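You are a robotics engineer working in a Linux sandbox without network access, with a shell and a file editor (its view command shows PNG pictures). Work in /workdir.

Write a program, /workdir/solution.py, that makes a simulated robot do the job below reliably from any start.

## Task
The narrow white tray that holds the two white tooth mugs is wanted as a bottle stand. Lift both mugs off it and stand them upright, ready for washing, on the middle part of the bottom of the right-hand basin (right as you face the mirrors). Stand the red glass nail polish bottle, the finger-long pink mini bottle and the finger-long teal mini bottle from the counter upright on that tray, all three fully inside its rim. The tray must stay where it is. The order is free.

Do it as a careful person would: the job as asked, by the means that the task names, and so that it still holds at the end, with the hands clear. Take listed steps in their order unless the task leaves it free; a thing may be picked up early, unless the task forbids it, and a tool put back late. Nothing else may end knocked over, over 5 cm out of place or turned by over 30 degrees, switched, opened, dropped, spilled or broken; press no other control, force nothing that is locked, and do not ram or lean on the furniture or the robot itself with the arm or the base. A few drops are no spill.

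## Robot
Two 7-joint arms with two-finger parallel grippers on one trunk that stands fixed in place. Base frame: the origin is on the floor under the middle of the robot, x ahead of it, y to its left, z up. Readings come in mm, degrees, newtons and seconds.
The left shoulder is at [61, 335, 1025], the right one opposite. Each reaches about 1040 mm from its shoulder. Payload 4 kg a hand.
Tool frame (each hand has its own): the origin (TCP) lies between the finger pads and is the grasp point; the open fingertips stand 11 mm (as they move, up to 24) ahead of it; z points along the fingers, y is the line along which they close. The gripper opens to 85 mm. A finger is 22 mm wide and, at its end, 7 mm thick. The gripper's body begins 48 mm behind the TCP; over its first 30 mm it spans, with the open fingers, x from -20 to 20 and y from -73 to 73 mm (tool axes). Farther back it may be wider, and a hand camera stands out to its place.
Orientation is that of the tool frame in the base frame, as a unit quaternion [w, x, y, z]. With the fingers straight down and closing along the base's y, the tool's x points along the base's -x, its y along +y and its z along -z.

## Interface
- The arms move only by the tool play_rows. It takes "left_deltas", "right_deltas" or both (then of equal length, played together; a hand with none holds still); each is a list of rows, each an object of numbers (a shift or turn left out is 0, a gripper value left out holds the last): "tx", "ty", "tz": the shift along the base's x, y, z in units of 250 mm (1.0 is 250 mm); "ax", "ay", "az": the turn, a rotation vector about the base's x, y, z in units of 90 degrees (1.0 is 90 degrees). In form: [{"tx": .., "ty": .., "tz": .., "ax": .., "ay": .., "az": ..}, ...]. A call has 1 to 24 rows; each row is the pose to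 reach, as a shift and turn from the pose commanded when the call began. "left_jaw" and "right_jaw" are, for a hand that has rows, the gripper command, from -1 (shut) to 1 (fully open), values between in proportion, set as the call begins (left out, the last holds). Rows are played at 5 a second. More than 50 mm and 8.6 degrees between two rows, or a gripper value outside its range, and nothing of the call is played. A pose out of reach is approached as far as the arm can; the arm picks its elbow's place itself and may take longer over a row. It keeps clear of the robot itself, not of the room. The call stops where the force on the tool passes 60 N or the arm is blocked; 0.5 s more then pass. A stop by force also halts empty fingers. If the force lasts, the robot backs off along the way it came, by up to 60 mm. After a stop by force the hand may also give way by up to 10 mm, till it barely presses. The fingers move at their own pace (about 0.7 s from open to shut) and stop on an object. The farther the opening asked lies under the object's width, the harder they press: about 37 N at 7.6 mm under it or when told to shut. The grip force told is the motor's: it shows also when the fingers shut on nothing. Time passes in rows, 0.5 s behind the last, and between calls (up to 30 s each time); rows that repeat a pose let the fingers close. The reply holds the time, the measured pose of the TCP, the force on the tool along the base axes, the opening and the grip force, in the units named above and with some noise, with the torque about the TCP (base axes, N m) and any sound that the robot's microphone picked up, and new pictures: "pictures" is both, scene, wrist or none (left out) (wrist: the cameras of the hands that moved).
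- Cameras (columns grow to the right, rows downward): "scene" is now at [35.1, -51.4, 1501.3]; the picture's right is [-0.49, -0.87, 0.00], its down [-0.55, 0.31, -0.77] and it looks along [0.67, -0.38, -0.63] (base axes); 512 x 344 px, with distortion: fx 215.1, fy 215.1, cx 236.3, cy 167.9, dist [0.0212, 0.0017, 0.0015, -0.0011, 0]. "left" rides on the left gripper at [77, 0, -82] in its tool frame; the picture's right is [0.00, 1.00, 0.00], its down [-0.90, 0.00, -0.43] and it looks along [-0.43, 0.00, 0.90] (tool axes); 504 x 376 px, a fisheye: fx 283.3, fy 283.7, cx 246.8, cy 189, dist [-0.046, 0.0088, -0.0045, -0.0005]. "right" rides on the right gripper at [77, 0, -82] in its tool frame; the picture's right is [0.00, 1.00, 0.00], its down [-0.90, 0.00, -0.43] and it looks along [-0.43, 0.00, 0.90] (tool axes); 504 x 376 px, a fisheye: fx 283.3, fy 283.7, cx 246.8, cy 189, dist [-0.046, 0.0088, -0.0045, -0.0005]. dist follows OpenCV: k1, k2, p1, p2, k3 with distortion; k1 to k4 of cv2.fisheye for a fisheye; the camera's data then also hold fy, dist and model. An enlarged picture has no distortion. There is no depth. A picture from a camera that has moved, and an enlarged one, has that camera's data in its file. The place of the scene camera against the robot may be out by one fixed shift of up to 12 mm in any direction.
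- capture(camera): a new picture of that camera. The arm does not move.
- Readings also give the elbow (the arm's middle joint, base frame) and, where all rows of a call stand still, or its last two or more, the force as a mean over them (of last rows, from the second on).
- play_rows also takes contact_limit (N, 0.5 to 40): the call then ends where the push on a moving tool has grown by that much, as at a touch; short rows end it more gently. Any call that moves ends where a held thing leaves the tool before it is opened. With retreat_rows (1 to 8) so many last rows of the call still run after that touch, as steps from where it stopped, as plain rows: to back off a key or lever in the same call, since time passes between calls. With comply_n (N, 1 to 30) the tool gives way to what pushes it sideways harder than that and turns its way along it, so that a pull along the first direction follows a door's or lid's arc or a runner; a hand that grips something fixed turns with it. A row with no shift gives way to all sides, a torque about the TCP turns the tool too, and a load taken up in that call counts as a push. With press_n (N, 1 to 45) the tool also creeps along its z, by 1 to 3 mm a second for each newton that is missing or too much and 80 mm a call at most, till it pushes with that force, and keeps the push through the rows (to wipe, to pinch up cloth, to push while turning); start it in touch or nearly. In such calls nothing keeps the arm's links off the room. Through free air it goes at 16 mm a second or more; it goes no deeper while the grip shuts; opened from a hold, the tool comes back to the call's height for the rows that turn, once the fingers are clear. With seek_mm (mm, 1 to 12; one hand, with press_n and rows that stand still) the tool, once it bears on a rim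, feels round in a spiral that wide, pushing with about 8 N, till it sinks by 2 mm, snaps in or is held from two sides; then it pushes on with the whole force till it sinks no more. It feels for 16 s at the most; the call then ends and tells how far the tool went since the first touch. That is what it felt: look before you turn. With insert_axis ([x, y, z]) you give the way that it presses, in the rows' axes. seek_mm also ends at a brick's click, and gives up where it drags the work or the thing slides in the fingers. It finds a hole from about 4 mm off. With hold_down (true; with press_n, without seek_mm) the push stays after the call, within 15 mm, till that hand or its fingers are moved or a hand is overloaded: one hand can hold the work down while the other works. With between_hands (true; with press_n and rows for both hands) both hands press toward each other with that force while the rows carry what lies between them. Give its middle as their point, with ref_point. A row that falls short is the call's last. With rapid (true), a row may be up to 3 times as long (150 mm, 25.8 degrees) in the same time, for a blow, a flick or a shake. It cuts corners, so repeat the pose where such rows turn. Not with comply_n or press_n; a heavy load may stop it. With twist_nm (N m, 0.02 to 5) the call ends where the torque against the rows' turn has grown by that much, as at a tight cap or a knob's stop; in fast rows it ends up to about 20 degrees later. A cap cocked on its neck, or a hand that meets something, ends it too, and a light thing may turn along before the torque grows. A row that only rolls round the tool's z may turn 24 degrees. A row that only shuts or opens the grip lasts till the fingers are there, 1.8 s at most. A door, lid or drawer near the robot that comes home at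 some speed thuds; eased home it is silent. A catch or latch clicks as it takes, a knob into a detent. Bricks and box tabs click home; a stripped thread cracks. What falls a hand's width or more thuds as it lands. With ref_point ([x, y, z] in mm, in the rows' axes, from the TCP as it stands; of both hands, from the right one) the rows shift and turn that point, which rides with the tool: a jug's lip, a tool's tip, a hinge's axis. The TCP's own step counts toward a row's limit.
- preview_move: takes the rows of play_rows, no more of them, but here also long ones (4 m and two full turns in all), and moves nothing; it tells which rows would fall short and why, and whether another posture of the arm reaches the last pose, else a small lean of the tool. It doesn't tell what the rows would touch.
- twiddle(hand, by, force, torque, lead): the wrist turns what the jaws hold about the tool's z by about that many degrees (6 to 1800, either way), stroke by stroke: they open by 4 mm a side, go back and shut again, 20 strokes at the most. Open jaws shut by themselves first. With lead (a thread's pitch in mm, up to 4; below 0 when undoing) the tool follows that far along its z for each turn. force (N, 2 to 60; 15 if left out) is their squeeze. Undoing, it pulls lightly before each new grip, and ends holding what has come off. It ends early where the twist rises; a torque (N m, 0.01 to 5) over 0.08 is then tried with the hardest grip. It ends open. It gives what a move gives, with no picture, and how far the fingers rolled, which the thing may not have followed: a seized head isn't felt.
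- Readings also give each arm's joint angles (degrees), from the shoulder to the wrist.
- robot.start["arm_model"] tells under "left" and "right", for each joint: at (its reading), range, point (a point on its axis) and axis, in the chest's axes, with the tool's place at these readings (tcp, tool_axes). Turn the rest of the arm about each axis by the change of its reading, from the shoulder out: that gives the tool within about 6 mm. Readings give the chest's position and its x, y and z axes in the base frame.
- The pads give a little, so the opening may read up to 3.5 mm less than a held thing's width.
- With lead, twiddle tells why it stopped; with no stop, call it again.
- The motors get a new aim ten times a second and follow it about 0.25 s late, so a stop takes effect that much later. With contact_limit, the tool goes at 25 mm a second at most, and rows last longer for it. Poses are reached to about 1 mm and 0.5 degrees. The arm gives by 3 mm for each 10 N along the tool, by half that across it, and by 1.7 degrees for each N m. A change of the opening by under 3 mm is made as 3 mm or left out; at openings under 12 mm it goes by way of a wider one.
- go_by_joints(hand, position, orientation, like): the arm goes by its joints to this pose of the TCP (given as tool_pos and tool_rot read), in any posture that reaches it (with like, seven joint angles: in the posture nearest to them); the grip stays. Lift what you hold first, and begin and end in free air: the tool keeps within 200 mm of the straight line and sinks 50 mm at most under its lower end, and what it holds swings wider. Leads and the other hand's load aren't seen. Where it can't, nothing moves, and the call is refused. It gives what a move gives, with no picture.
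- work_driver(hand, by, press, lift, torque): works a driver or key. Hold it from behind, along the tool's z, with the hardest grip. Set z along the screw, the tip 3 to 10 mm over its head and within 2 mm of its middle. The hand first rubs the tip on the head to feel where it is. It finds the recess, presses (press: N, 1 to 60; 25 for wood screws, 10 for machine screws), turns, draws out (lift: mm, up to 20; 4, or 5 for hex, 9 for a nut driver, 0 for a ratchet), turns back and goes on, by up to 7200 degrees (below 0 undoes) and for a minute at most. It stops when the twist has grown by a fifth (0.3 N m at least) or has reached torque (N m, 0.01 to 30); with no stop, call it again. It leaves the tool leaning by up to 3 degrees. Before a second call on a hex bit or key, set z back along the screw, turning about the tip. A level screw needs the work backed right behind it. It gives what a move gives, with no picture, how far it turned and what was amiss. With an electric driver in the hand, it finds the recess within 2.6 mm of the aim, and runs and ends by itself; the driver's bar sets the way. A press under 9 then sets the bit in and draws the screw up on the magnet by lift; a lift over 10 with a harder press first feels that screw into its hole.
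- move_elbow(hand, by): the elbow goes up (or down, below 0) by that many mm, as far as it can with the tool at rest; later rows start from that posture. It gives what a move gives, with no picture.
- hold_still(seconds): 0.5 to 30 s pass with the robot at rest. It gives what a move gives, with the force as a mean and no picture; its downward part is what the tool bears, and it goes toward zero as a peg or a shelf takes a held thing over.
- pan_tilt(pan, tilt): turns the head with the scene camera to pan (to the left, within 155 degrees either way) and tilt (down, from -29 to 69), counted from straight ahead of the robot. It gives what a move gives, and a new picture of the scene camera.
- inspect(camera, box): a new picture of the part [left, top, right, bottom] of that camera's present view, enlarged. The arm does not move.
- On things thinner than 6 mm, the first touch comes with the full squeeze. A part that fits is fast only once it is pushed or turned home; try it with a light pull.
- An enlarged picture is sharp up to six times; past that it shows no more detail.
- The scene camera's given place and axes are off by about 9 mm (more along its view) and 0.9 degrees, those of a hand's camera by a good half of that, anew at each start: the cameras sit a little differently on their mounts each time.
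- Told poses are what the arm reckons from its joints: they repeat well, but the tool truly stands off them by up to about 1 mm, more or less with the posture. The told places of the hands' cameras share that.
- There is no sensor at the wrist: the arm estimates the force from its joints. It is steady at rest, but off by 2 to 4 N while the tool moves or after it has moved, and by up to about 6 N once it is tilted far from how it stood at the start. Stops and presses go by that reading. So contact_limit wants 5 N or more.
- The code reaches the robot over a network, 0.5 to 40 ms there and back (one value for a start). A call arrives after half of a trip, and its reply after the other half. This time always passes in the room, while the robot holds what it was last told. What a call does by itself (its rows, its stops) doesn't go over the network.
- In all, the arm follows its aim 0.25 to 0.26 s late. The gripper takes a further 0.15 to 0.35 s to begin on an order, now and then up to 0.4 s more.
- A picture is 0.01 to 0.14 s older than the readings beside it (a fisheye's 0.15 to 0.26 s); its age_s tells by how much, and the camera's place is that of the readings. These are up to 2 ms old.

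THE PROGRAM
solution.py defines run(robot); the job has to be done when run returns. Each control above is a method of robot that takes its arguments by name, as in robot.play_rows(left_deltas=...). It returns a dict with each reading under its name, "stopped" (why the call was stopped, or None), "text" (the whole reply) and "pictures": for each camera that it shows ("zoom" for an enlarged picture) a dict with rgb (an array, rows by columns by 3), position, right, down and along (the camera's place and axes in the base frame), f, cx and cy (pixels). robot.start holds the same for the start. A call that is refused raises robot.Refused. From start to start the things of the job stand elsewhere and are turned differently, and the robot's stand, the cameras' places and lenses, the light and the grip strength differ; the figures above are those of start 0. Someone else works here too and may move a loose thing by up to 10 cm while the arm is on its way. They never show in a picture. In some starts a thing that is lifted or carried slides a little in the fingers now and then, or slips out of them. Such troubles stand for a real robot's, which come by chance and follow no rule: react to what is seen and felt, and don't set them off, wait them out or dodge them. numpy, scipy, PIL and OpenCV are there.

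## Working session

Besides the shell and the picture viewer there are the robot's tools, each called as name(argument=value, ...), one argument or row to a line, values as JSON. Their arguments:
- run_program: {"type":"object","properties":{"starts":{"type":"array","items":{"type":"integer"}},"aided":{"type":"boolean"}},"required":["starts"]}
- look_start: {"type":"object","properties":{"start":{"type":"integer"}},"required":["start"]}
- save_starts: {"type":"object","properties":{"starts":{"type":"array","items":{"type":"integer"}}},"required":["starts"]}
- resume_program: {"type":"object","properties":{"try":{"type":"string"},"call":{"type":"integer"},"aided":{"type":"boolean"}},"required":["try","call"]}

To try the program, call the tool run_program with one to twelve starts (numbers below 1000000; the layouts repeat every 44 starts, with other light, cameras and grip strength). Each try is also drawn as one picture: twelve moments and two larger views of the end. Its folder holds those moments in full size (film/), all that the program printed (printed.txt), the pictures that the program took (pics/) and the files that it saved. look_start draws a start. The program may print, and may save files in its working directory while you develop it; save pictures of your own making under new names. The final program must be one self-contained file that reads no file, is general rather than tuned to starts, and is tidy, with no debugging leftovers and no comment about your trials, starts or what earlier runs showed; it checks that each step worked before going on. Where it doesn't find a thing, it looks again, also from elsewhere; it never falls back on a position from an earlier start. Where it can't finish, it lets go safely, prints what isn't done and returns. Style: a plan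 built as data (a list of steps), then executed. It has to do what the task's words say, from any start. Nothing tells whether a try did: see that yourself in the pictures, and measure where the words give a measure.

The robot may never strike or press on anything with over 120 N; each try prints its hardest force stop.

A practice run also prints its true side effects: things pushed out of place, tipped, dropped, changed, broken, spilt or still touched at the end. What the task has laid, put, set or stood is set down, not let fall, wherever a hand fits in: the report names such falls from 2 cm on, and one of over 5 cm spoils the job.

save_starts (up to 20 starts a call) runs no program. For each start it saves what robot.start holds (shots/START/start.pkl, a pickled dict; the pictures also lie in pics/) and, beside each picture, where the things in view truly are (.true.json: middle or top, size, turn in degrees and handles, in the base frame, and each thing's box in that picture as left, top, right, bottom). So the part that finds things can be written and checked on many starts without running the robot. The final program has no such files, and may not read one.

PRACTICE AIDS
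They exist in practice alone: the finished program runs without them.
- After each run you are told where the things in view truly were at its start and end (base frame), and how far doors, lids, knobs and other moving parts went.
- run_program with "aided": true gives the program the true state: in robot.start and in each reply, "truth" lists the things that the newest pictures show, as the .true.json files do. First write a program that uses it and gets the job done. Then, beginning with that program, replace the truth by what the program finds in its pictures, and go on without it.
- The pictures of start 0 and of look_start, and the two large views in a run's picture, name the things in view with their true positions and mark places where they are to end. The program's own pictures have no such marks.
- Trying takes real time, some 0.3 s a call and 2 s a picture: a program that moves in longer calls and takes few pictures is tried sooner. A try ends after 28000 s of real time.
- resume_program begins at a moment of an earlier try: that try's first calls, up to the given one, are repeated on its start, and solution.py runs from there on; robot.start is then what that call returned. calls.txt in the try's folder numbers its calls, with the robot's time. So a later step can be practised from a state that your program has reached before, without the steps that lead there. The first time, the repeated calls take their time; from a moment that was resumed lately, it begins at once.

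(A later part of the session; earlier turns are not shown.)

```bash
cd /workdir && cat src/j_watch.py src/k_job.py
```

```text
# ---------------------------------------------------------------- looking for the things

@dataclass(frozen=True)
class Area:
    """A part of the furniture on which things may be."""
    low: tuple
    high: tuple

    def places(self, step):
        return grid(*(np.arange(a, b, step) for a, b in zip(self.low, self.high)))

    def holds(self, point):
        return bool(((point[:2] > np.subtract(self.low, 15)) & (point[:2] < np.add(self.high, 15))).all())

    def tiles(self):
        cuts = [np.linspace(a, b, 1 + int(np.ceil((b - a) / 230))) for a, b in zip(self.low, self.high)]
        spans = itertools.product(*(zip(cut, cut[1:]) for cut in cuts))
        return [Area(*zip(*span)) for span in spans]

    def corners(self, scene):
        z = support(scene, np.mean([self.low, self.high], 0)[None])[0]
        return grid(*([a - 40, b + 40] for a, b in zip(self.low, self.high)), [z, z + 95])


LEDGE = Area((150, -280), (270, 300))
BOTTOM = Area((-75, -200), (110, 200))
COUNTER = Area((-90, -640), (272, -296))


def support(scene, places):
    """The height of the surface at each (u, v)."""
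    u, v = places[:, 0], np.abs(places[:, 1])
    ledge = np.full(len(places), TRAY_FLOOR_Z)
    if scene.tray is not None:
        ledge[tray_margin(scene.tray, np.c_[places[:, :2], ledge]) < 0] = LEDGE_Z
    hollow = np.interp(v, *zip(*HOLLOW_PROFILES[-1][1]))
    return np.where(places[:, 1] < -BASIN_HALF_V, COUNTER_Z, np.where(u > LEDGE_FRONT_U - 10, ledge, hollow))


def box_round(pose, shape, margin):
    reach = shape.radius + margin
    return pose.apply(grid([-reach, reach], [-reach, reach], [-margin / 2, shape.height + margin / 2]))


def with_hidden(view, things):
    """The same view, knowing what these things and the towel cover."""
    view = copy.copy(view)
    for i in range(len(TOWEL_HEM) - 1):
        view.hide(np.r_[TOWEL_HEM[i:i + 2], TOWEL_WAIST[i:i + 2]], view.local(TOWEL_HEM[i:i + 2])[:, 2].min())
    for name, pose in things.items():
        hide_thing(view, SHAPES[name], pose)
    return view


@dataclass
class Find:
    pose: Pose
    edges: float
    colours: float
    shape: Shape

    @property
    def score(self):
        """Over 1 where the thing is surely there."""
        if self.shape is MUG:
            return min(self.edges / 0.36, self.colours / 0.3 + 0.5)
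        return min((self.edges + 0.5 * self.colours) / 0.62, self.colours / 0.3)


def find_standing(view, scene, shape, places, step):
    def placing(some):
        return np.c_[some, support(scene, some)], np.tile(UP, (len(some), 1))

    return Find(*fit_thing(view, shape, placing, places, [0.7 * step] * 2), shape)


def find_lying(view, scene, shape, places, step):
    def placing(some):
        axes = about_z(some[:, 2])[..., 0]
        middles = np.c_[some[:, :2], support(scene, some) + shape.lying_height]
        return middles - axes * shape.height / 2, axes

    turns = np.arange(0, 360, 15)
    guesses = np.c_[np.repeat(places, len(turns), 0), np.tile(turns, len(places))]
    return Find(*fit_thing(view, shape, placing, guesses, [0.7 * step, 0.7 * step, 7], 5), shape)


def free_places(scene, shape, places):
    """Those places where the thing would not be inside the furniture or another thing."""
    middles = np.float32(np.c_[places, support(scene, places) + shape.radius + 8])
    free = furniture_field()(middles) > 0.75 * shape.radius
    for name, pose in scene.things.items():
        apart = np.linalg.norm(places - pose.apply(UP * SHAPES[name].height / 2)[:2], axis=1)
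        free &= apart > 0.8 * (shape.radius + SHAPES[name].radius)
    return places[free]


def find_near(view, scene, name, reach=24.0):
    """A thing close to where it is believed to be."""
    shape, pose, others = SHAPES[name], scene.things[name], scene.moved(name)
    places = pose.apply(UP * shape.height / 2)[:2] + Area((-reach, -reach), (reach, reach)).places(2.5)
    return (find_standing if upright(pose) else find_lying)(with_hidden(view, others.things), others, shape, places, 2.5)


def find_held(view, shape, held):
    """How a thing sits in the fingers (view: tool frame); it may have slid or swivelled between the pads."""
    def placing(some):
        turns = from_vector(some[:, 3:5] @ [[0, 1, 0], np.cross([0, 1, 0], held.turn[:, 2])])
        return turns @ held.place + some[:, :3], turns @ held.turn[:, 2]

    def doubt(some):
        return 0.06 * np.log1p(np.square(some / [3, 2, 3, 3, 2]).sum(1)) + 0.02 * np.square(some[:, 1])

    steps = np.arange(-24, 25, 3)
    guesses = grid(steps, [0], steps, np.arange(-36, 37, 4), [0])
    return Find(*fit_thing(view, shape, placing, guesses, [2, 0.8, 2, 2.5, 1.5], doubt=doubt), shape)


def find_tray(view, scene, guesses):
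    return fit_tray(with_hidden(view, scene.things), guesses)


# ---------------------------------------------------------------- doing the job

@dataclass(frozen=True)
class Sight:
    """A look by a hand camera at a point, from a distance, at a slant from the vertical and toward a heading."""
    point: tuple
    distance: float
    slant: float
    heading: float
    areas: tuple = ()

    def stops(self, linkage):
        stops = []
        for off_slant, off_heading, over in itertools.product((0, -10, 10), (0, -20, 20), (False, True)):
            slant, heading = self.slant + off_slant, self.heading + off_heading
            turn = tool_turn(heading, slant + 15, 180) if over else tool_turn(heading, slant - 15)
            eye = self.point - self.distance * tool_turn(heading, slant)[:, 2]
            extra = abs(off_slant) / 10 + abs(off_heading) / 20
            stops += [replace(stop, strain=stop.strain + extra)
                      for stop in stops_at(linkage, [Pose(eye - turn @ [77, 0, -82], turn)], ELBOW_SWINGS[::2])]
        return stops


BASIN_SIGHT = Sight((110, 20, 900), 470, 42, 0, (LEDGE, BOTTOM))
SIGHTS = (
    BASIN_SIGHT,
    Sight((50, -450, 830), 400, 32, 15, (COUNTER,)),
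    Sight((130, 90, 900), 400, 42, 42, (LEDGE, BOTTOM)),
    Sight((80, -450, 830), 380, 40, -25, (COUNTER,)),
    Sight((130, 40, 900), 420, 42, -42, (LEDGE, BOTTOM)),
    Sight((60, -430, 830), 380, 35, 55, (COUNTER,)),
    Sight((10, 0, 850), 400, 12, 0, (BOTTOM,)),
)
HOVER = 12.0


class Job:
    def __init__(self, robot):
        self.rig = Rig(robot)
        self.hands = {side: Hand(self.rig, side) for side in ("left", "right")}
        self.scene = Scene()
        self.parked = set()

    @property
    def linkages(self):
        return {side: self.rig.linkage(side) for side in self.hands}

    def other(self, hand):
        return next(each for each in self.hands.values() if each is not hand)

    # ---- getting about

    def park(self, hand):
        if hand.side not in self.parked:
            linkage = self.rig.linkage(hand.side)
            headings = linkage.outward * np.array([50, 65, 80])
            poses = [Pose(linkage.mount.place + about_z(heading) @ [380, 0, 125], tool_turn(heading + spin, 0))
                     for heading in headings for spin in (0, 90, 180, 270)]
            self.travel(hand, stops_at(linkage, poses, ELBOW_SWINGS[::2]), alone=False)
            self.parked.add(hand.side)

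    def travel(self, hand, goals, alone=True):
        if alone:
            self.park(self.other(hand))
        self.parked.discard(hand.side)
        hand.travel(goals, self.scene, self.other(hand))

    def go_to_see(self, sight):
        """Bring a hand's camera to a sight; a hand that is at work already is taken first."""
        options = []
        for hand in self.hands.values():
            router = Router(self.rig.linkage(hand.side), self.scene, hand_balls(FULL_OPENING), [])
            stops = router.in_the_open(sight.stops(router.linkage))
            if stops:
                effort = min(stop.strain for stop in stops) + hand.pose.gap(stops[0].pose)[0] / 400
                options.append((effort + 2 * (hand.side in self.parked), hand.side, stops))
        if not options:
            raise Trouble("no hand can look from there")
        _, side, stops = min(options)
        hand = self.hands[side]
        self.travel(hand, stops)
        if hand.width < FULL_OPENING - 2:
            hand.set_opening(FULL_OPENING)
        hand.settle()
        return hand

    # ---- looking

    def find_basin(self):
        picture, (pan, tilt) = self.rig.readings["pictures"]["scene"], self.rig.readings["head pan, tilt"]
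        fits = []
        for more_pan, more_tilt in ((0, -12), (25, -8), (-25, -8), (55, -8), (-55, -8), (0, 0)):
            fits.append(find_vanity(View(picture, View.told_pose(picture))))
            if fits[-1][1] > 0.33:
                break
            picture = self.rig.call("pan_tilt", pan=pan + more_pan, tilt=tilt + more_tilt)["pictures"]["scene"]
        self.rig.room = max(fits, key=lambda fit: fit[1])[0]
        for _ in range(3):
            correction, quality = refit_basin(self.go_to_see(BASIN_SIGHT).look())
            if quality > 0.25:
                self.rig.room = self.rig.room @ correction
                return
        raise Trouble("the basin was not found")

    def search(self, hand, area, names, seen, lying):
        """Look over an area and add to seen whichever of these things show there."""
        views = [(tile, hand.look(tile.corners(seen))) for tile in area.tiles()]
        for name in names:
            shape, finds = SHAPES[name], []
            for tile, view in views:
                for finder, step in [(find_standing, 4.0)] + [(find_lying, 7.0)] * lying:
                    places = free_places(seen, shape, tile.places(step))
                    finds += [finder(view, seen, shape, places, step)] if len(places) else []
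            best = max(finds, key=lambda find: find.score)
            if best.score > 1:
                seen.things[name] = best.pose
                for _, view in views:
                    hide_thing(view, shape, best.pose, depth=0)
        if area is LEDGE:
            self.search_tray(views, seen)

    def search_tray(self, views, seen):
        on_ledge = [pose.place for pose in seen.things.values() if LEDGE.holds(pose.place) and upright(pose)]
        for tile, view in views:
            places = tile.places(4.0)
            if len(on_ledge) > 1:
                places = places[np.linalg.norm(places - np.mean(on_ledge, 0)[:2], axis=1) < 30]
            if len(places) and seen.tray is None:
                yaws = np.arange(-90, 90, 6)
                tray, quality = find_tray(view, seen, np.c_[np.repeat(places, len(yaws), 0), np.tile(yaws, len(places))])
                seen.tray = tray if quality > 0.25 else None

    def survey(self):
        """Find all things anew, from more sides and in more places as long as one is missing."""
        seen = Scene({}, self.scene.tray)
        for rank, sight in enumerate(SIGHTS[:2] + SIGHTS):
            def wanted(area):
                return [name for name in SHAPES if name not in seen.things and (rank >= 2 or self.expected(name, area))]

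            if any(wanted(area) for area in sight.areas) or (seen.tray is None and LEDGE in sight.areas):
                hand = self.go_to_see(sight)
                for area in sight.areas:
                    if wanted(area) or (seen.tray is None and area is LEDGE):
                        self.search(hand, area, wanted(area), seen, lying=rank >= 2)
        self.scene = seen

    def expected(self, name, area):
        alike = [pose for other, pose in self.scene.things.items() if SHAPES[other] is SHAPES[name]]
        return any(area.holds(pose.place) for pose in alike) if alike else area is (LEDGE if name in MUGS else COUNTER)

    def confirm(self, hand, name):
        """Check that a thing is about where it should be, and note its exact pose."""
        hand.settle()
        view = hand.look(box_round(self.scene.things[name], SHAPES[name], 30))
        find = find_near(view, self.scene, name)
        if find.score < 0.85:
            raise Trouble(f"the {name} isn't where it was expected")
        self.scene.things[name] = find.pose

    def measure_grip(self, hand):
        """See how the load sits in the fingers; returns whether it has shifted much."""
        hand.settle()
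        shape, before = SHAPES[hand.load], hand.grip.held
        view = hand.look(box_round(hand.pose @ before, shape, 25))
        view.pose = hand.pose.inverse() @ view.pose
        find = find_held(view, shape, before)
        if find.score < 0.7:
            return False
        swing = Rotation.align_vectors([find.pose.turn[:, 2]], [before.turn[:, 2]])[0].as_matrix()
        hand.grip = replace(hand.grip, held=Pose(find.pose.place, swing @ before.turn))
        distance, angle = before.gap(hand.grip.held)
        return distance > 7 or angle > 6

    # ---- the steps

    def look_at_tray(self, step):
        for heading in (0, 35, -35):
            hand = self.go_to_see(Sight(tuple(self.scene.tray.place), 290, 38, heading))
            view = hand.look(self.scene.tray.apply(grid([-100, 100], [-65, 65], [0])))
            near = np.arange(-20, 21, 2.5)
            guess = np.r_[self.scene.tray.place[:2], azimuth(self.scene.tray.turn[:, 0])]
            tray, quality = find_tray(view, self.scene, guess + grid(near, near, np.arange(-24, 25, 4)))
            if quality > 0.35:
                self.scene.tray = tray
                return
        self.scene.tray = None
        raise Trouble("the tray isn't where it was expected")

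    def approach(self, name, visit):
        """Bring the open fingers round a thing, looking on the way; returns False if it stands too far off for that."""
        hand, planned = self.hands[visit.side], self.scene.things[name]
        self.travel(hand, visit.entries)
        hand.set_opening(visit.grip.opening(taking=True))
        tool = visit.tool
        for leg in (visit.empty_way[0], 0 * UP):
            self.confirm(hand, name)
            moved = self.scene.things[name].place - planned.place
            if np.linalg.norm(moved) > 7:
                return False
            tool = visit.tool.shifted(moved)
            hand.way_out.insert(0, hand.pose)
            hand.go(tool.shifted(leg), contact_limit=14)
        return True

    def take(self, step):
        name, spot = step.name, step.target(self.scene)
        for _ in range(3):
            visit = transfer(self.linkages, self.scene, name, spot)[1]
            if visit is None:
                raise Trouble(f"no hand can bring the {name} to its place")
            if self.approach(name, visit):
                break
        else:
            raise Trouble(f"the {name} can't be got at")
        hand = self.hands[visit.side]
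        hand.set_opening(0)
        if abs(hand.width + 1.5 - visit.grip.width) > 4 + 0.1 * visit.grip.width or hand.width < 0.3 * visit.grip.width:
            hand.set_opening(visit.grip.opening(taking=True))
            raise Trouble(f"the fingers did not shut on the {name}")
        hand.load, hand.grip = name, visit.grip
        hand.way_out = [hand.pose.shifted(shift) for shift in visit.loaded_way]
        hand.back_out()
        self.scene = self.scene.moved(name)

    def leave(self, step):
        hand = next(hand for hand in self.hands.values() if hand.load == step.name)
        self.measure_grip(hand)
        self.put_down(hand, step.target(self.scene))

    def put_down(self, hand, spot):
        name = hand.load
        for _ in range(4):
            visit = Site(self.linkages, self.scene, name, spot, [hand.grip], False).best(hand.side, 0)
            if not np.isfinite(visit.cost):
                raise Trouble(f"the {name} can't be set down there as it is held")
            resting = visit.tool @ visit.grip.held
            self.travel(hand, visit.entries)
            if self.measure_grip(hand):
                continue
            hand.way_out = [hand.pose]
            tool = resting @ hand.grip.held.inverse()
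            hand.go(tool.shifted(visit.loaded_way[0]), contact_limit=14)
            hand.way_out.insert(0, hand.pose)
            if not self.measure_grip(hand):
                break
        else:
            raise Trouble(f"the {name} keeps sliding in the fingers")
        tool = resting @ hand.grip.held.inverse()
        hand.go(tool.shifted(HOVER * UP), contact_limit=14)
        hand.glide(tool.shifted(-4 * UP), stride=2.5, contact_limit=6)
        above = (hand.pose @ hand.grip.held).place[2] - spot.place[2]
        if above > 5:
            raise Trouble(f"the {name} met something {above:.0f} mm above its place")
        opening = hand.grip.opening(taking=False)
        hand.load, hand.grip = None, None
        self.scene = self.scene.moved(name, spot)
        hand.way_out = [hand.pose.shifted(shift) for shift in visit.empty_way]
        hand.set_opening(opening)
        hand.back_out()
        self.confirm(hand, name)

    def recover(self):
        """Get the hands empty and into free air."""
        for hand in self.hands.values():
            hand.back_out()
            for spot in RELAY_SPOTS + MUG_SPOTS:
                if hand.load is not None and is_free(self.scene, hand.load, spot):
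                    try:
                        self.put_down(hand, spot)
                    except Trouble as trouble:
                        print(trouble)
                        hand.back_out()

    def finish(self):
        self.recover()
        for hand in self.hands.values():
            self.park(hand)


def run(robot):
    job = Job(robot)
    try:
        job.find_basin()
        for _ in range(8):
            job.survey()
            plan = make_plan(job.linkages, job.scene)
            if not plan:
                break
            try:
                for step in plan:
                    getattr(job, step.action)(step)
            except Trouble as trouble:
                print(trouble)
                job.recover()
        job.finish()
    except Trouble as trouble:
        print(trouble)
    undone = [name for name in SHAPES if not in_place(job.scene, name)]
    print("Not in place: " + ", ".join(undone) if undone else "Everything is in place.")
```

```bash
cd /workdir && cat runs/012_start0/log.txt | cut -c1-260 | head -230; ls runs
```

```text
[0] camera [1.2 0.6 2.8] 1.13
[0] camera [ -4.7   0.  -11.9] 1.10
[0] vanity [ 673.9 -162.8    0. ] 0.80 0.60
[0] route left 0.0s [array([-363.,  793., 1150.])]
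[1] route right 0.0s [array([-150.,   20., 1170.])]
[4] refit [-7.9  0.5  0. ] -0.79 0.57
[4] room [ 666.  -162.5    0. ] 0.01
[4] route right 0.0s [array([-150.,   20., 1170.])]
[9] stand first mug [165.5  80.5 929. ] lean0.0 e0.84 c1.00 s2.34 
[9] stand first mug [223.8 111.5 929. ] lean0.0 e0.67 c1.00 s1.86 
[9] stand first mug [223.8 111.5 929. ] lean0.0 e0.77 c0.63 s2.13 
[9] tray [193.2  96.6 929. ] 28.22 0.58
[9] route right 0.0s [array([-148., -503., 1057.])]
[15] stand nail polish [ 125.6 -616.6  813. ] lean0.0 e0.53 c0.43 s1.20 
[15] stand nail polish [ -87.3 -402.8  813. ] lean0.0 e0.22 c0.43 s0.69 
[15] stand nail polish [ 126.2 -617.1  813. ] lean0.0 e0.55 c0.43 s1.23 
[15] stand nail polish [ 134.3 -370.4  813. ] lean0.0 e0.67 c0.80 s1.74 
[15] stand pink mini bottle [  14.8 -403.7  813. ] lean0.0 e0.63 c0.79 s1.66 
[15] stand teal mini bottle [ -74.7 -395.8  813. ] lean0.0 e0.59 c0.70 s1.52 
[15] SURVEY 10s {'first ': [166.0, 81.0, 929.0, 0], 'second': [224.0, 111.0, 929.0, 0], 'nail p': [134.0, -370.0, 813.0, 0], 'pink m': [15.0, -404.0, 813.0, 0], 'teal m': [-75.0, -396.0, 813.0, 0]}
[15] PLAN 8s [('first ', 38.0, -116.0), ('second', -18.0, -52.0), ('pink m', 47.0, -9.0), ('teal m', 0.0, 9.0), ('nail p', -47.0, -9.0)]
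[15] TAKE first mug right sur4 t36o h37 c4.7 at[ 145.5   96.4 1004.8] empty[-31. -23.  53. -61. -46. 105.] loaded[  0.   0.  95. -90.   0. 105.]
[15] route right 0.1s [array([-150., -300., 1150.]), array([  84.,   51., 1110.])]
[18] opening 27.01 -> 27.20 F [ 0.3 -2.1 -1.4] [  84.    50.9 1109.8]
[20] stand first mug [169.3  82.4 929. ] lean0.0 e0.68 c1.00 s1.88 
[23] stand first mug [169.6  82.5 929. ] lean0.0 e0.53 c0.96 s1.46 
[25] opening 0.00 -> 10.00 F [ 1.  -0.2 -0.4] [ 149.8   97.6 1004.8]
[29] held first mug [-40.1  22.8  69.9] lean145.5 e0.47 c0.81 s1.30 was [-41.   21.7  65.2] lean143.9
[29] LEAVE first mug right sur4 t35o h87 c2.5 at[  12.2 -122.5  906.3] empty[ -2. -37.  54.  -4. -74. 107.] loaded[  0.   0.  22.  -4. -68. 121.]
[29] route right 0.2s [array([ -30.,    0., 1150.]), array([   8., -190., 1027.])]
[33] held first mug [-37.3  21.4  68. ] lean147.5 e0.57 c0.72 s1.58 was [-40.1  22.8  69.9] lean145.5
[36] held first mug [-34.1  21.7  69.8] lean150.3 e0.53 c0.79 s1.48 was [-37.3  21.4  68. ] lean147.5
[38] glide off [0.1 0.1 3.8] F [ 0.9 -1.1  5.5] [-15.  52. -12.  61. -22.  71. 106.]
[39] opening 21.91 -> 22.40 F [ 2.2 -0.4  1.3] [  12.9 -120.6  903.4]
[40] glide off [-0.3 -0.4 -3.9] F [ 1.9 -0.5  0.2] [-18.  50. -12.  55. -21.  80. 106.]
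[43] stand first mug [  37.7 -118.1  827. ] lean0.0 e0.60 c0.89 s1.67 
[43] TAKE second mug left sur0 t54o h-10 c3.2 at[223.8 111.5 981. ] empty[ -62.   11.   15. -124.   22.   31.] loaded[  0.   0.  95. -90.   0. 105.]
[43] route right 0.1s [array([-362., -458., 1150.])]
[44] route left 0.1s [array([-150.,  150., 1050.]), array([  99.,  133., 1012.])]
[47] opening 76.00 -> 76.50 F [ 0.5  0.1 -1.3] [  99.4  133.3 1011.2]
[49] stand first mug [228.5 111.8 929. ] lean0.0 e0.72 c1.00 s2.00 
[52] stand first mug [228.4 111.9 929. ] lean0.0 e0.71 c1.00 s1.97 
[54] opening 0.00 -> 58.40 F [ 0.6 -1.   0. ] [228.4 111.5 981.1]
[58] held first mug [-45.6  -2.   20.3] lean116.8 e0.58 c0.91 s1.61 was [-42.1   0.   30.6] lean126.0
[58] LEAVE first mug left sur0 t63o h-101 c5.5 at[-19.5 -54.2 876.9] empty[ 11.  57.  29.  21. 114.  59.] loaded[  0.   0.  22.  20. 105.  76.]
[58] route left 0.3s [array([ -30.,    0., 1050.]), array([  0.,  51., 953.])]
[62] held first mug [-46.8  -1.8  18.2] lean115.6 e0.64 c1.00 s1.77 was [-45.6  -2.   20.3] lean116.8
[65] held first mug [-46.6  -1.3  19.3] lean116.5 e0.63 c0.97 s1.76 was [-46.8  -1.8  18.2] lean115.6
[67] STOPPED play_rows stopped in row 7 (left hand): the force on the tool changed by as much as was asked; the commanded pose now lies on the row's line, as far along as the tool got
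[68] glide off [-0.3 -0.5  8. ] F [ 1.1 -0.8 -1.2] [ 11.  81. -52.  37. -14.  57.  90.]
[69] opening 70.60 -> 71.20 F [ 1.2 -0.6 -1.7] [-19.4 -55.8 881.2]
[73] stand first mug [-20.5 -63.1 827. ] lean0.0 e0.69 c1.00 s1.92 
[73] route left 0.0s [array([  93.,  133., 1096.])]
[75] opening 85.00 -> 85.20 F [ 0.1  0.  -1.3] [  93.6  133.1 1096.4]
[77] tray [197.3  96.2 929. ] 27.45 0.69
[77] TAKE pink mini bottle right sur0 t46o h60 c3.9 at[  14.8 -403.7  868. ] empty[-12. -20.  61. -23. -40. 122.] loaded[   0.    0.   22.  -62. -107.   62.]
[77] route left 0.3s [array([-150.,  150., 1050.]), array([-362.,  784., 1150.])]
[79] route right 0.1s [array([  -8., -444.,  990.])]
[81] opening 45.00 -> 45.20 F [ 2.2  0.1 -0.8] [  -8.4 -443.5  989.6]
[83] stand pink mini bottle [  13.4 -404.8  813. ] lean0.0 e0.65 c0.56 s1.49 
[86] stand pink mini bottle [  13.5 -404.4  813. ] lean0.0 e0.64 c0.57 s1.49 
[88] opening 0.00 -> 29.10 F [ 0.4 -0.4  0.3] [  13.3 -404.4  868.3]
[92] held pink mini bottle [-38.3  -1.7  37.1] lean132.2 e0.63 c0.32 s1.07 was [-39.6   0.   38.2] lean134.0
[92] LEAVE pink mini bottle right sur0 t48o h6 c2.0 at[241.5 109.1 982.3] empty[ -48.   -5.   44. -138.   -5.   64.] loaded[   0.    0.   22. -124.  -13.   60.]
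[92] route right 1.6s [array([ -30.,  150., 1150.]), array([ 118.,   96., 1042.])]
[96] held pink mini bottle [-41.5  -1.4  34.2] lean130.2 e0.53 c0.49 s1.25 was [-38.3  -1.7  37.1] lean132.2
[99] held pink mini bottle [-36.3  -0.1  29.5] lean130.3 e0.59 c0.43 s1.31 was [-41.5  -1.4  34.2] lean130.2
[99] LEAVE pink mini bottle right sur0 t50o h8 c2.7 at[244.2 108.8 975.8] empty[ -49.   -7.   42. -139.   -7.   62.] loaded[   0.    0.   22. -130.    0.   57.]
[101] route right 0.1s [array([ 114.,  109., 1033.])]
[104] held pink mini bottle [-36.    1.4  29.7] lean130.1 e0.62 c0.49 s1.39 was [-36.3  -0.1  29.5] lean130.3
[107] held pink mini bottle [-37.    3.1  30. ] lean130.2 e0.67 c0.39 s1.30 was [-36.    1.4  29.7] lean130.1
[109] STOPPED play_rows stopped in row 5 (right hand): the force on the tool changed by as much as was asked; the commanded pose now lies on the row's line, as far along as the tool got
[110] glide off [-0.6  0.4 17.5] F [ 0.9 -1.1 -0.5] [ 10.  60. -34.  44.  58.  37. -44.]
[110] PRINT the pink mini bottle met something 13 mm above its place
[112] LEAVE pink mini bottle right sur0 t50o h-66 c6.6 at[-10.6  63.6 874.7] empty[-10.  23.  60. -20.  45. 120.] loaded[  0.   0.  22.   0.   0. 132.]
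[112] route right 0.1s [array([ -30.,  150., 1050.]), array([ -11.,   64., 1007.])]
[116] held pink mini bottle [-37.2   3.4  30.4] lean130.8 e0.62 c0.34 s1.14 was [-37.    3.1  30. ] lean130.2
[119] held pink mini bottle [-37.7   1.3  29.4] lean130.1 e0.69 c0.24 s0.80 was [-37.2   3.4  30.4] lean130.8
[121] STOPPED play_rows stopped in row 4 (right hand): the force on the tool changed by as much as was asked; the commanded pose now lies on the row's line, as far along as the tool got
[122] glide off [-0.4  0.6 16.1] F [-0.1 -0.1  0.1] [  46.   66.   12.   46.   36.   87. -118.]
[122] PRINT the pink mini bottle met something 12 mm above its place
[124] LEAVE pink mini bottle right sur0 t50o h72 c1.3 at[ 16.7 116.3 874.8] empty[ -8. -24.  60. -15. -47. 120.] loaded[  0.   0.  22. -28. -88.  99.]
[124] route right 0.6s [array([ -30.,    0., 1050.]), array([-11.,  29., 974.])]
[126] REFUSED go_by_joints it found no way there; nothing moved
[126] PRINT go_by_joints was refused: it found no way there; nothing moved
[126] LEAVE pink mini bottle right sur0 t50o h-68 c10.6 at[-15.4  17.9 874.8] empty[ -9.  23.  60. -19.  46. 120.] loaded[  0.   0.  95. -90.   0. 105.]
[126] route right 0.1s [array([-105.,   18.,  980.])]
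[129] held pink mini bottle [-37.3   1.2  29.6] lean129.6 e0.60 c0.37 s1.23 was [-37.7   1.3  29.4] lean130.1
[130] glide off [-1.  -0.7 -6.2] F [ 0.   0.4 -0.3] [  40.   55.    2.   54.   46.   90. -118.]
[130] PRINT the right hand fell short by 6 mm: None
[131] PRINT the pink mini bottle can't be set down there as it is held
[131] LEAVE pink mini bottle right sur0 t50o h62 c1.5 at[ 16.6 105.3 874.6] empty[-12. -22.  60. -23. -45. 120.] loaded[  0.   0.  22. -43. -82.  98.]
[131] route right 0.6s [array([ -30., -150., 1050.]), array([-26.,  23., 973.])]
[132] REFUSED go_by_joints it found no way there; nothing moved
[132] PRINT go_by_joints was refused: it found no way there; nothing moved
[132] LEAVE pink mini bottle right sur0 t50o h-68 c14.6 at[-18.8  50.6 874.6] empty[-10.  23.  60. -19.  46. 120.] loaded[  0.   0.  95. -90.   0. 105.]
[132] route right 0.1s [array([-109.,   51.,  980.])]
[133] glide off [ 1.  -1.5  6.2] F [ 0.  -2.9  9.6] [  47.   48.   -0.   66.   45.   92. -128.]
[133] PRINT the right hand fell short by 6 mm: None
[133] route right 0.3s [array([ -99.,   20., 1211.])]
[135] opening 85.00 -> 85.20 F [ 0.9 -0.5 -0.6] [ -98.3   20.4 1211.8]
[138] stand first mug [-21.6 -62.8 827. ] lean0.0 e0.81 c1.00 s2.26 
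[138] stand first mug [ -7.7  -6.9 827. ] lean0.0 e0.26 c1.00 s0.73 
[138] stand first mug [  37.2 -117.9  827. ] lean0.0 e0.80 c0.90 s2.23 
[138] stand first mug [-13.9   3.4 827. ] lean0.0 e0.22 c1.00 s0.62 
[138] route right 0.3s [array([ -60., -480., 1113.])]
[144] stand nail polish [ 125.3 -618.9  813. ] lean0.0 e0.47 c0.43 s1.11 
[144] stand nail polish [ -89.2 -404.9  813. ] lean0.0 e0.28 c0.42 s0.79 
[144] stand nail polish [ 125.1 -618.9  813. ] lean0.0 e0.56 c0.43 s1.25 
[144] stand nail polish [ 132.8 -371.9  813. ] lean0.0 e0.65 c0.82 s1.71 
[144] stand pink mini bottle [ -59.2 -375.9  813. ] lean0.0 e0.22 c0.33 s0.63 
[144] stand teal mini bottle [ -76.3 -397.6  813. ] lean0.0 e0.60 c0.75 s1.57 
[144] route right 0.2s [array([ -99.,   20., 1211.])]
[149] lie pink mini bottle [ 229.5 -222.3  940.3] lean90.0 e0.33 c0.33 s0.79 
[149] stand pink mini bottle [246.5 -15.7 925. ] lean0.0 e0.29 c0.32 s0.73 
[149] lie pink mini bottle [330.1  -1.  940.3] lean90.0 e0.35 c0.33 s0.83 
[149] lie pink mini bottle [227.9 138.2 944.3] lean90.0 e0.32 c0.33 s0.78 
[151] lie pink mini bottle [-63.2 -50.3 842.3] lean90.0 e0.23 c0.33 s0.64 
[151] lie pink mini bottle [-18.3 129.8 842.3] lean90.0 e0.57 c1.00 s1.73 
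[151] SURVEY 44s {'first ': [-22.0, -63.0, 827.0, 0], 'second': [37.0, -118.0, 827.0, 0], 'nail p': [133.0, -372.0, 813.0, 0], 'teal m': [-76.0, -398.0, 813.0, 0], 'pink m': [-18.0, 130.0, 842.0, 90]}
[151] PLAN 6s [('teal m', 0.0, 9.0), ('nail p', -47.0, -9.0)]
[151] route right 0.1s [array([  38.,   96., 1047.])]
[154] tray [202.7  99.1 929. ] 27.44 0.55
[154] TAKE teal mini bottle right sur0 t46u h50 c0.6 at[ -76.3 -397.6  868. ] empty[-30. -36.  45. -60. -72.  90.] loaded[  0.   0.  95. -90.   0. 105.]
[154] route right 0.6s [array([ -30.,    0., 1150.]), array([-136., -469.,  958.])]
[157] opening 45.00 -> 45.20 F [ 1.3 -0.6  0.3] [-136.1 -469.1  958.5]
[159] stand teal mini bottle [ -75.1 -397.8  813. ] lean0.0 e0.58 c0.98 s1.72 
[162] stand teal mini bottle [ -74.3 -397.2  813. ] lean0.0 e0.54 c0.98 s1.66 
[164] opening 0.00 -> 28.80 F [ 1.5 -0.6 -0.9] [ -74.5 -396.8  868.6]
[168] held teal mini bottle [39.7  0.3 38.7] lean134.4 e0.39 c0.85 s1.32 was [39.6  0.  38.2] lean134.0
[168] LEAVE teal mini bottle right sur0 t46u h-3 c0.9 at[198.7 107.1 984.4] empty[-46.   2.  45. -93.   5.  91.] loaded[  0.   0.  95. -90.   0. 105.]
[168] route right 2.7s None
[168] PRINT there is no free way for the right arm
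[168] LEAVE teal mini bottle right sur0 t46u h60 c11.0 at[ 15.  115.1 882.4] empty[-12. -20.  61. -23. -40. 122.] loaded[  0.   0.  95. -90.   0. 105.]
[168] route right 0.3s [array([ -30., -300., 1050.]), array([-75., 115., 987.])]
[172] held teal mini bottle [42.4 -0.1 36.3] lean130.0 e0.50 c0.80 s1.45 was [39.7  0.3 38.7] lean134.4
[175] held teal mini bottle [42.6  0.5 35.9] lean129.3 e0.46 c0.80 s1.39 was [42.4 -0.1 36.3] lean130.0
[177] STOPPED play_rows stopped in row 7 (right hand): the force on the tool changed by as much as was asked; the commanded pose now lies on the row's line, as far along as the tool got
[178] glide off [0.9 0.1 4.2] F [ 0.9 -0.7  0.9] [ -22.   61.  -56.   92.   21.   11. -139.]
[179] opening 40.50 -> 40.80 F [ 1.7 -0.4  0.6] [ 16.  113.8 883. ]
[183] stand teal mini bottle [ 16.5 115.3 827. ] lean0.0 e0.54 c0.97 s1.65 
[183] route right 0.1s [array([-178.,   20., 1140.])]
[185] opening 85.00 -> 84.80 F [ 0.5 -0.6 -1.8] [-177.5   19.8 1140.2]
[188] stand first mug [-19.1 -62.1 827. ] lean0.0 e0.82 c1.00 s2.28 
[188] stand first mug [  1.    2.5 827. ] lean0.0 e0.48 c1.00 s1.32 
[188] stand first mug [  40.2 -117.5  827. ] lean0.0 e0.80 c0.86 s2.22 
[188] stand first mug [  1.    2.5 827. ] lean0.0 e0.48 c1.00 s1.32 
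[188] stand pink mini bottle [ -2.8 133.9 827. ] lean0.0 e0.09 c0.61 s0.65 
[188] stand teal mini bottle [ 18.  115.7 827. ] lean0.0 e0.55 c0.73 s1.47 
[188] route right 0.1s [array([-148., -503., 1057.])]
[194] stand nail polish [ 127.2 -618.   813. ] lean0.0 e0.53 c0.43 s1.21 
[194] stand nail polish [ 126.6 -617.9  813. ] lean0.0 e0.58 c0.43 s1.29 
[194] stand nail polish [ 134.3 -370.8  813. ] lean0.0 e0.64 c0.84 s1.71 
[194] route right 0.1s [array([-178.,   20., 1140.])]
[199] lie pink mini bottle [ 233.  -121.5  940.3] lean90.0 e0.33 c0.33 s0.80 
[199] stand pink mini bottle [222.1 -16.5 925. ] lean0.0 e0.28 c0.33 s0.72 
[199] lie pink mini bottle [322.3  -2.9 940.3] lean90.0 e0.39 c0.31 s0.89 
[199] lie pink mini bottle [210.7 167.8 940.3] lean90.0 e0.32 c0.33 s0.78 
[201] lie pink mini bottle [-60.6  60.7 842.3] lean90.0 e0.19 c0.43 s0.65 
[201] stand pink mini bottle [ -2.4 134.  827. ] lean0.0 e0.10 c0.62 s0.66 
[201] lie pink mini bottle [-15.8 130.9 842.3] lean90.0 e0.55 c1.00 s1.69 
[201] SURVEY 28s {'first ': [-19.0, -62.0, 827.0, 0], 'second': [40.0, -118.0, 827.0, 0], 'teal m': [18.0, 116.0, 827.0, 0], 'nail p': [134.0, -371.0, 813.0, 0], 'pink m': [-16.0, 131.0, 842.0, 90]}
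[201] PLAN 6s [('nail p', 47.0, -9.0), ('pink m', 0.0, 0.0), ('teal m', -47.0, 9.0)]
[201] route right 0.1s [array([  43.,   99., 1047.])]
[204] tray [202.8  99.1 929. ] 27.43 0.56
[204] TAKE nail polish right sur0 t46o h10 c0.8 at[ 134.3 -370.8  866. ] empty[-46.  -8.  45. -92. -16.  90.] loaded[  0.   0.  95. -90.   0. 105.]
[204] route right 0.1s [array([ -30.,    0., 1150.]), array([  42., -387.,  956.])]
[207] opening 32.00 -> 31.60 F [ 2.  -0.4 -1.2] [  42.5 -386.9  956.2]
[209] stand nail polish [ 143.4 -370.2  813. ] lean0.0 e0.24 c1.00 s1.19 
[209] TAKE nail polish right sur0 t46o h10 c0.8 at[ 143.4 -370.2  866. ] empty[-46.  -8.  45. -92. -16.  90.] loaded[  0.   0.  95. -90.   0. 105.]
[209] route right 0.1s [array([  51., -386.,  956.])]
[211] opening 32.00 -> 31.60 F [ 0.3 -1.  -0.7] [  50.7 -386.6  956.7]
[213] stand nail polish [ 141.9 -370.1  813. ] lean0.0 e0.25 c0.98 s1.19 
[216] stand nail polish [ 138.6 -370.8  813. ] lean0.0 e0.26 c0.97 s1.20 
[218] opening 0.00 -> 14.80 F [ 0.4 -0.7 -0.3] [ 138.7 -370.7  866.1]
[222] held nail polish [-41.1   2.6  30.7] lean130.7 e0.50 c0.78 s1.43 was [-38.1   0.   36.8] lean134.0
[222] LEAVE nail polish right sur0 t49o h-0 c4.4 at[252.3 113.  980.3] empty[-49.   0.  42. -99.   1.  85.] loaded[   0.    0.   22. -125.    1.   58.]
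[222] route right 0.4s [array([ -30.,    0., 1150.]), array([ 127.,  114., 1038.])]
[226] held nail polish [-40.3   0.3  32. ] lean132.6 e0.43 c0.87 s1.40 was [-41.1   2.6  30.7] lean130.7
[229] held nail polish [-42.2   0.6  33.9] lean131.4 e0.17 c0.93 s1.02 was [-40.3   0.3  32. ] lean132.6
[231] glide off [ 0.2 -0.9  5.6] F [ 0.9 -0.1  3.8] [ 16.  68. -47.  30.  78.  55. -51.]
[232] opening 26.60 -> 26.80 F [ 1.  -0.5 -0.6] [251.3 112.5 984.8]
[233] glide off [-0.2  0.9 -6.2] F [ 1.1 -0.5 -1.3] [ 13.  59. -45.  46.  78.  55. -60.]
[236] stand nail polish [250.2 112.9 929. ] lean0.0 e0.69 c0.58 s1.58 
[236] TAKE pink mini bottle right sur2 t30o h84 c18.4 at[-32.   87.9 857.1] empty[ -2. -15.  63.  -3. -30. 126.] loaded[  0.   0.  22.  -6. -59. 126.]
[236] route right 0.1s [array([ -30.,  150., 1050.]), array([-35.,  58., 984.])]
[239] opening 52.60 -> 52.80 F [ 2.1 -0.1  1.1] [-35.7  58.  983.2]
[241] lie pink mini bottle [-16.5 131.  842.3] lean90.0 e0.43 c1.00 s1.50 
[244] lie pink mini bottle [-17.  130.6 842.3] lean90.0 e0.42 c1.00 s1.48 
[246] opening 0.00 -> 30.00 F [ 1.9 -0.8  1.3] [-33.2  88.  857.1]
[250] held pink mini bottle [33.4 -1.  35.7] lean118.0 e0.39 c0.70 s1.20 was [33.5  0.  34.8] lean118.0
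[250] LEAVE pink mini bottle right sur2 t62u h8 c3.7 at[187.1  97.4 975.2] empty[ -57.   -8.   31. -114.  -16.   61.] loaded[  0.   0.  95. -90.   0. 105.]
[250] route right 0.1s [array([  97.,   97., 1080.])]
[251] REFUSED go_by_joints it found no way there; nothing moved
[251] PRINT go_by_joints was refused: it found no way there; nothing moved
[251] PRINT the pink mini bottle can't be set down there as it is held
[251] PRINT the pink mini bottle can't be set down there as it is held
[251] PRINT the pink mini bottle can't be set down there as it is held
[251] PRINT the pink mini bottle can't be set down there as it is held
[251] route right 0.1s [array([ -99.,   20., 1211.])]
[253] opening 85.00 -> 84.80 F [ 1.2 -0.8 -0.8] [ -98.7   20.4 1211. ]
[257] stand nail polish [246.7 112.1 929. ] lean0.0 e0.66 c0.91 s1.80 
[257] stand nail polish [246.9 112.2 929. ] lean0.0 e0.66 c0.92 s1.80 
[259] stand first mug [-21.8 -62.8 827. ] lean0.0 e0.85 c1.00 s2.36 
[259] stand first mug [ -2.4   1.  827. ] lean0.0 e0.46 c0.80 s1.29 
[259] stand first mug [  36.9 -117.7  827. ] lean0.0 e0.78 c0.89 s2.17 
[259] stand first mug [ -2.4   1.  827. ] lean0.0 e0.46 c0.80 s1.29 
[259] stand teal mini bottle [ 15.2 114.8 827. ] lean0.0 e0.57 c0.77 s1.55 
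[259] route right 0.7s [array([-148., -503., 1057.])]
[265] route right 0.5s [array([ -99.,   20., 1211.])]
[270] lie pink mini bottle [ 227.7 -224.2  940.3] lean90.0 e0.32 c0.33 s0.78 
[270] stand pink mini bottle [246.3 -16.1 925. ] lean0.0 e0.27 c0.32 s0.70 
[270] lie pink mini bottle [331.9  -3.2 940.3] lean90.0 e0.34 c0.33 s0.82 
[270] lie pink mini bottle [137.5  90.7 944.3] lean90.0 e0.33 c0.33 s0.81 
[272] stand pink mini bottle [-20.6 -19.9 827. ] lean0.0 e0.15 c0.59 s0.72 
[272] lie pink mini bottle [-24.2  48.9 842.3] lean90.0 e0.38 c0.99 s1.41 
[272] stand pink mini bottle [-20.8  35.4 827. ] lean0.0 e0.13 c0.59 s0.68 
[272] lie pink mini bottle [-25.2 -24.8 842.3] lean90.0 e0.54 c1.00 s1.68 
[272] SURVEY 32s {'nail p': [247.0, 112.0, 929.0, 0], 'first ': [-22.0, -63.0, 827.0, 0], 'second': [37.0, -118.0, 827.0, 0], 'teal m': [15.0, 115.0, 827.0, 0], 'pink m': [-25.0, -25.0, 842.0, 90]}
[272] PLAN 2s [('teal m', -47.0, 9.0)]
[272] route right 0.1s [array([  43.,   99., 1047.])]
[275] tray [202.9  99.  929. ] 27.26 0.56
[275] TAKE teal mini bottle right sur0 t38o h60 c0.7 at[ 15.2 114.8 882. ] empty[-20. -35.  51. -40. -69. 102.] loaded[  0.   0.  22. -37. -64. 117.]
[275] route right 0.1s [array([-25.,  45., 984.])]
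[277] opening 45.00 -> 44.80 F [ 3.1 -0.1 -0.5] [-24.6  45.4 984.3]
[279] stand teal mini bottle [ 16.7 117.  827. ] lean0.0 e0.52 c0.44 s1.19 
[282] stand teal mini bottle [ 17.3 116.4 827. ] lean0.0 e0.49 c0.50 s1.20 
[284] opening 0.00 -> 29.10 F [ 2.3 -1.6 -0.5] [ 17.2 116.4 881.9]
[288] held teal mini bottle [-34.7  -1.3  47.1] lean144.9 e0.55 c0.61 s1.37 was [-33.9   0.   43.3] lean142.0
[288] LEAVE teal mini bottle right sur0 t35o h-3 c1.2 at[158.2  84.5 987.5] empty[-37.   2.  53. -75.   4. 106.] loaded[  0.   0.  95. -90.   0. 105.]
002_start1
005_start0
006_start13
007_start37
008_start14
009_start2
010_start2
011_start18
012_start0
```

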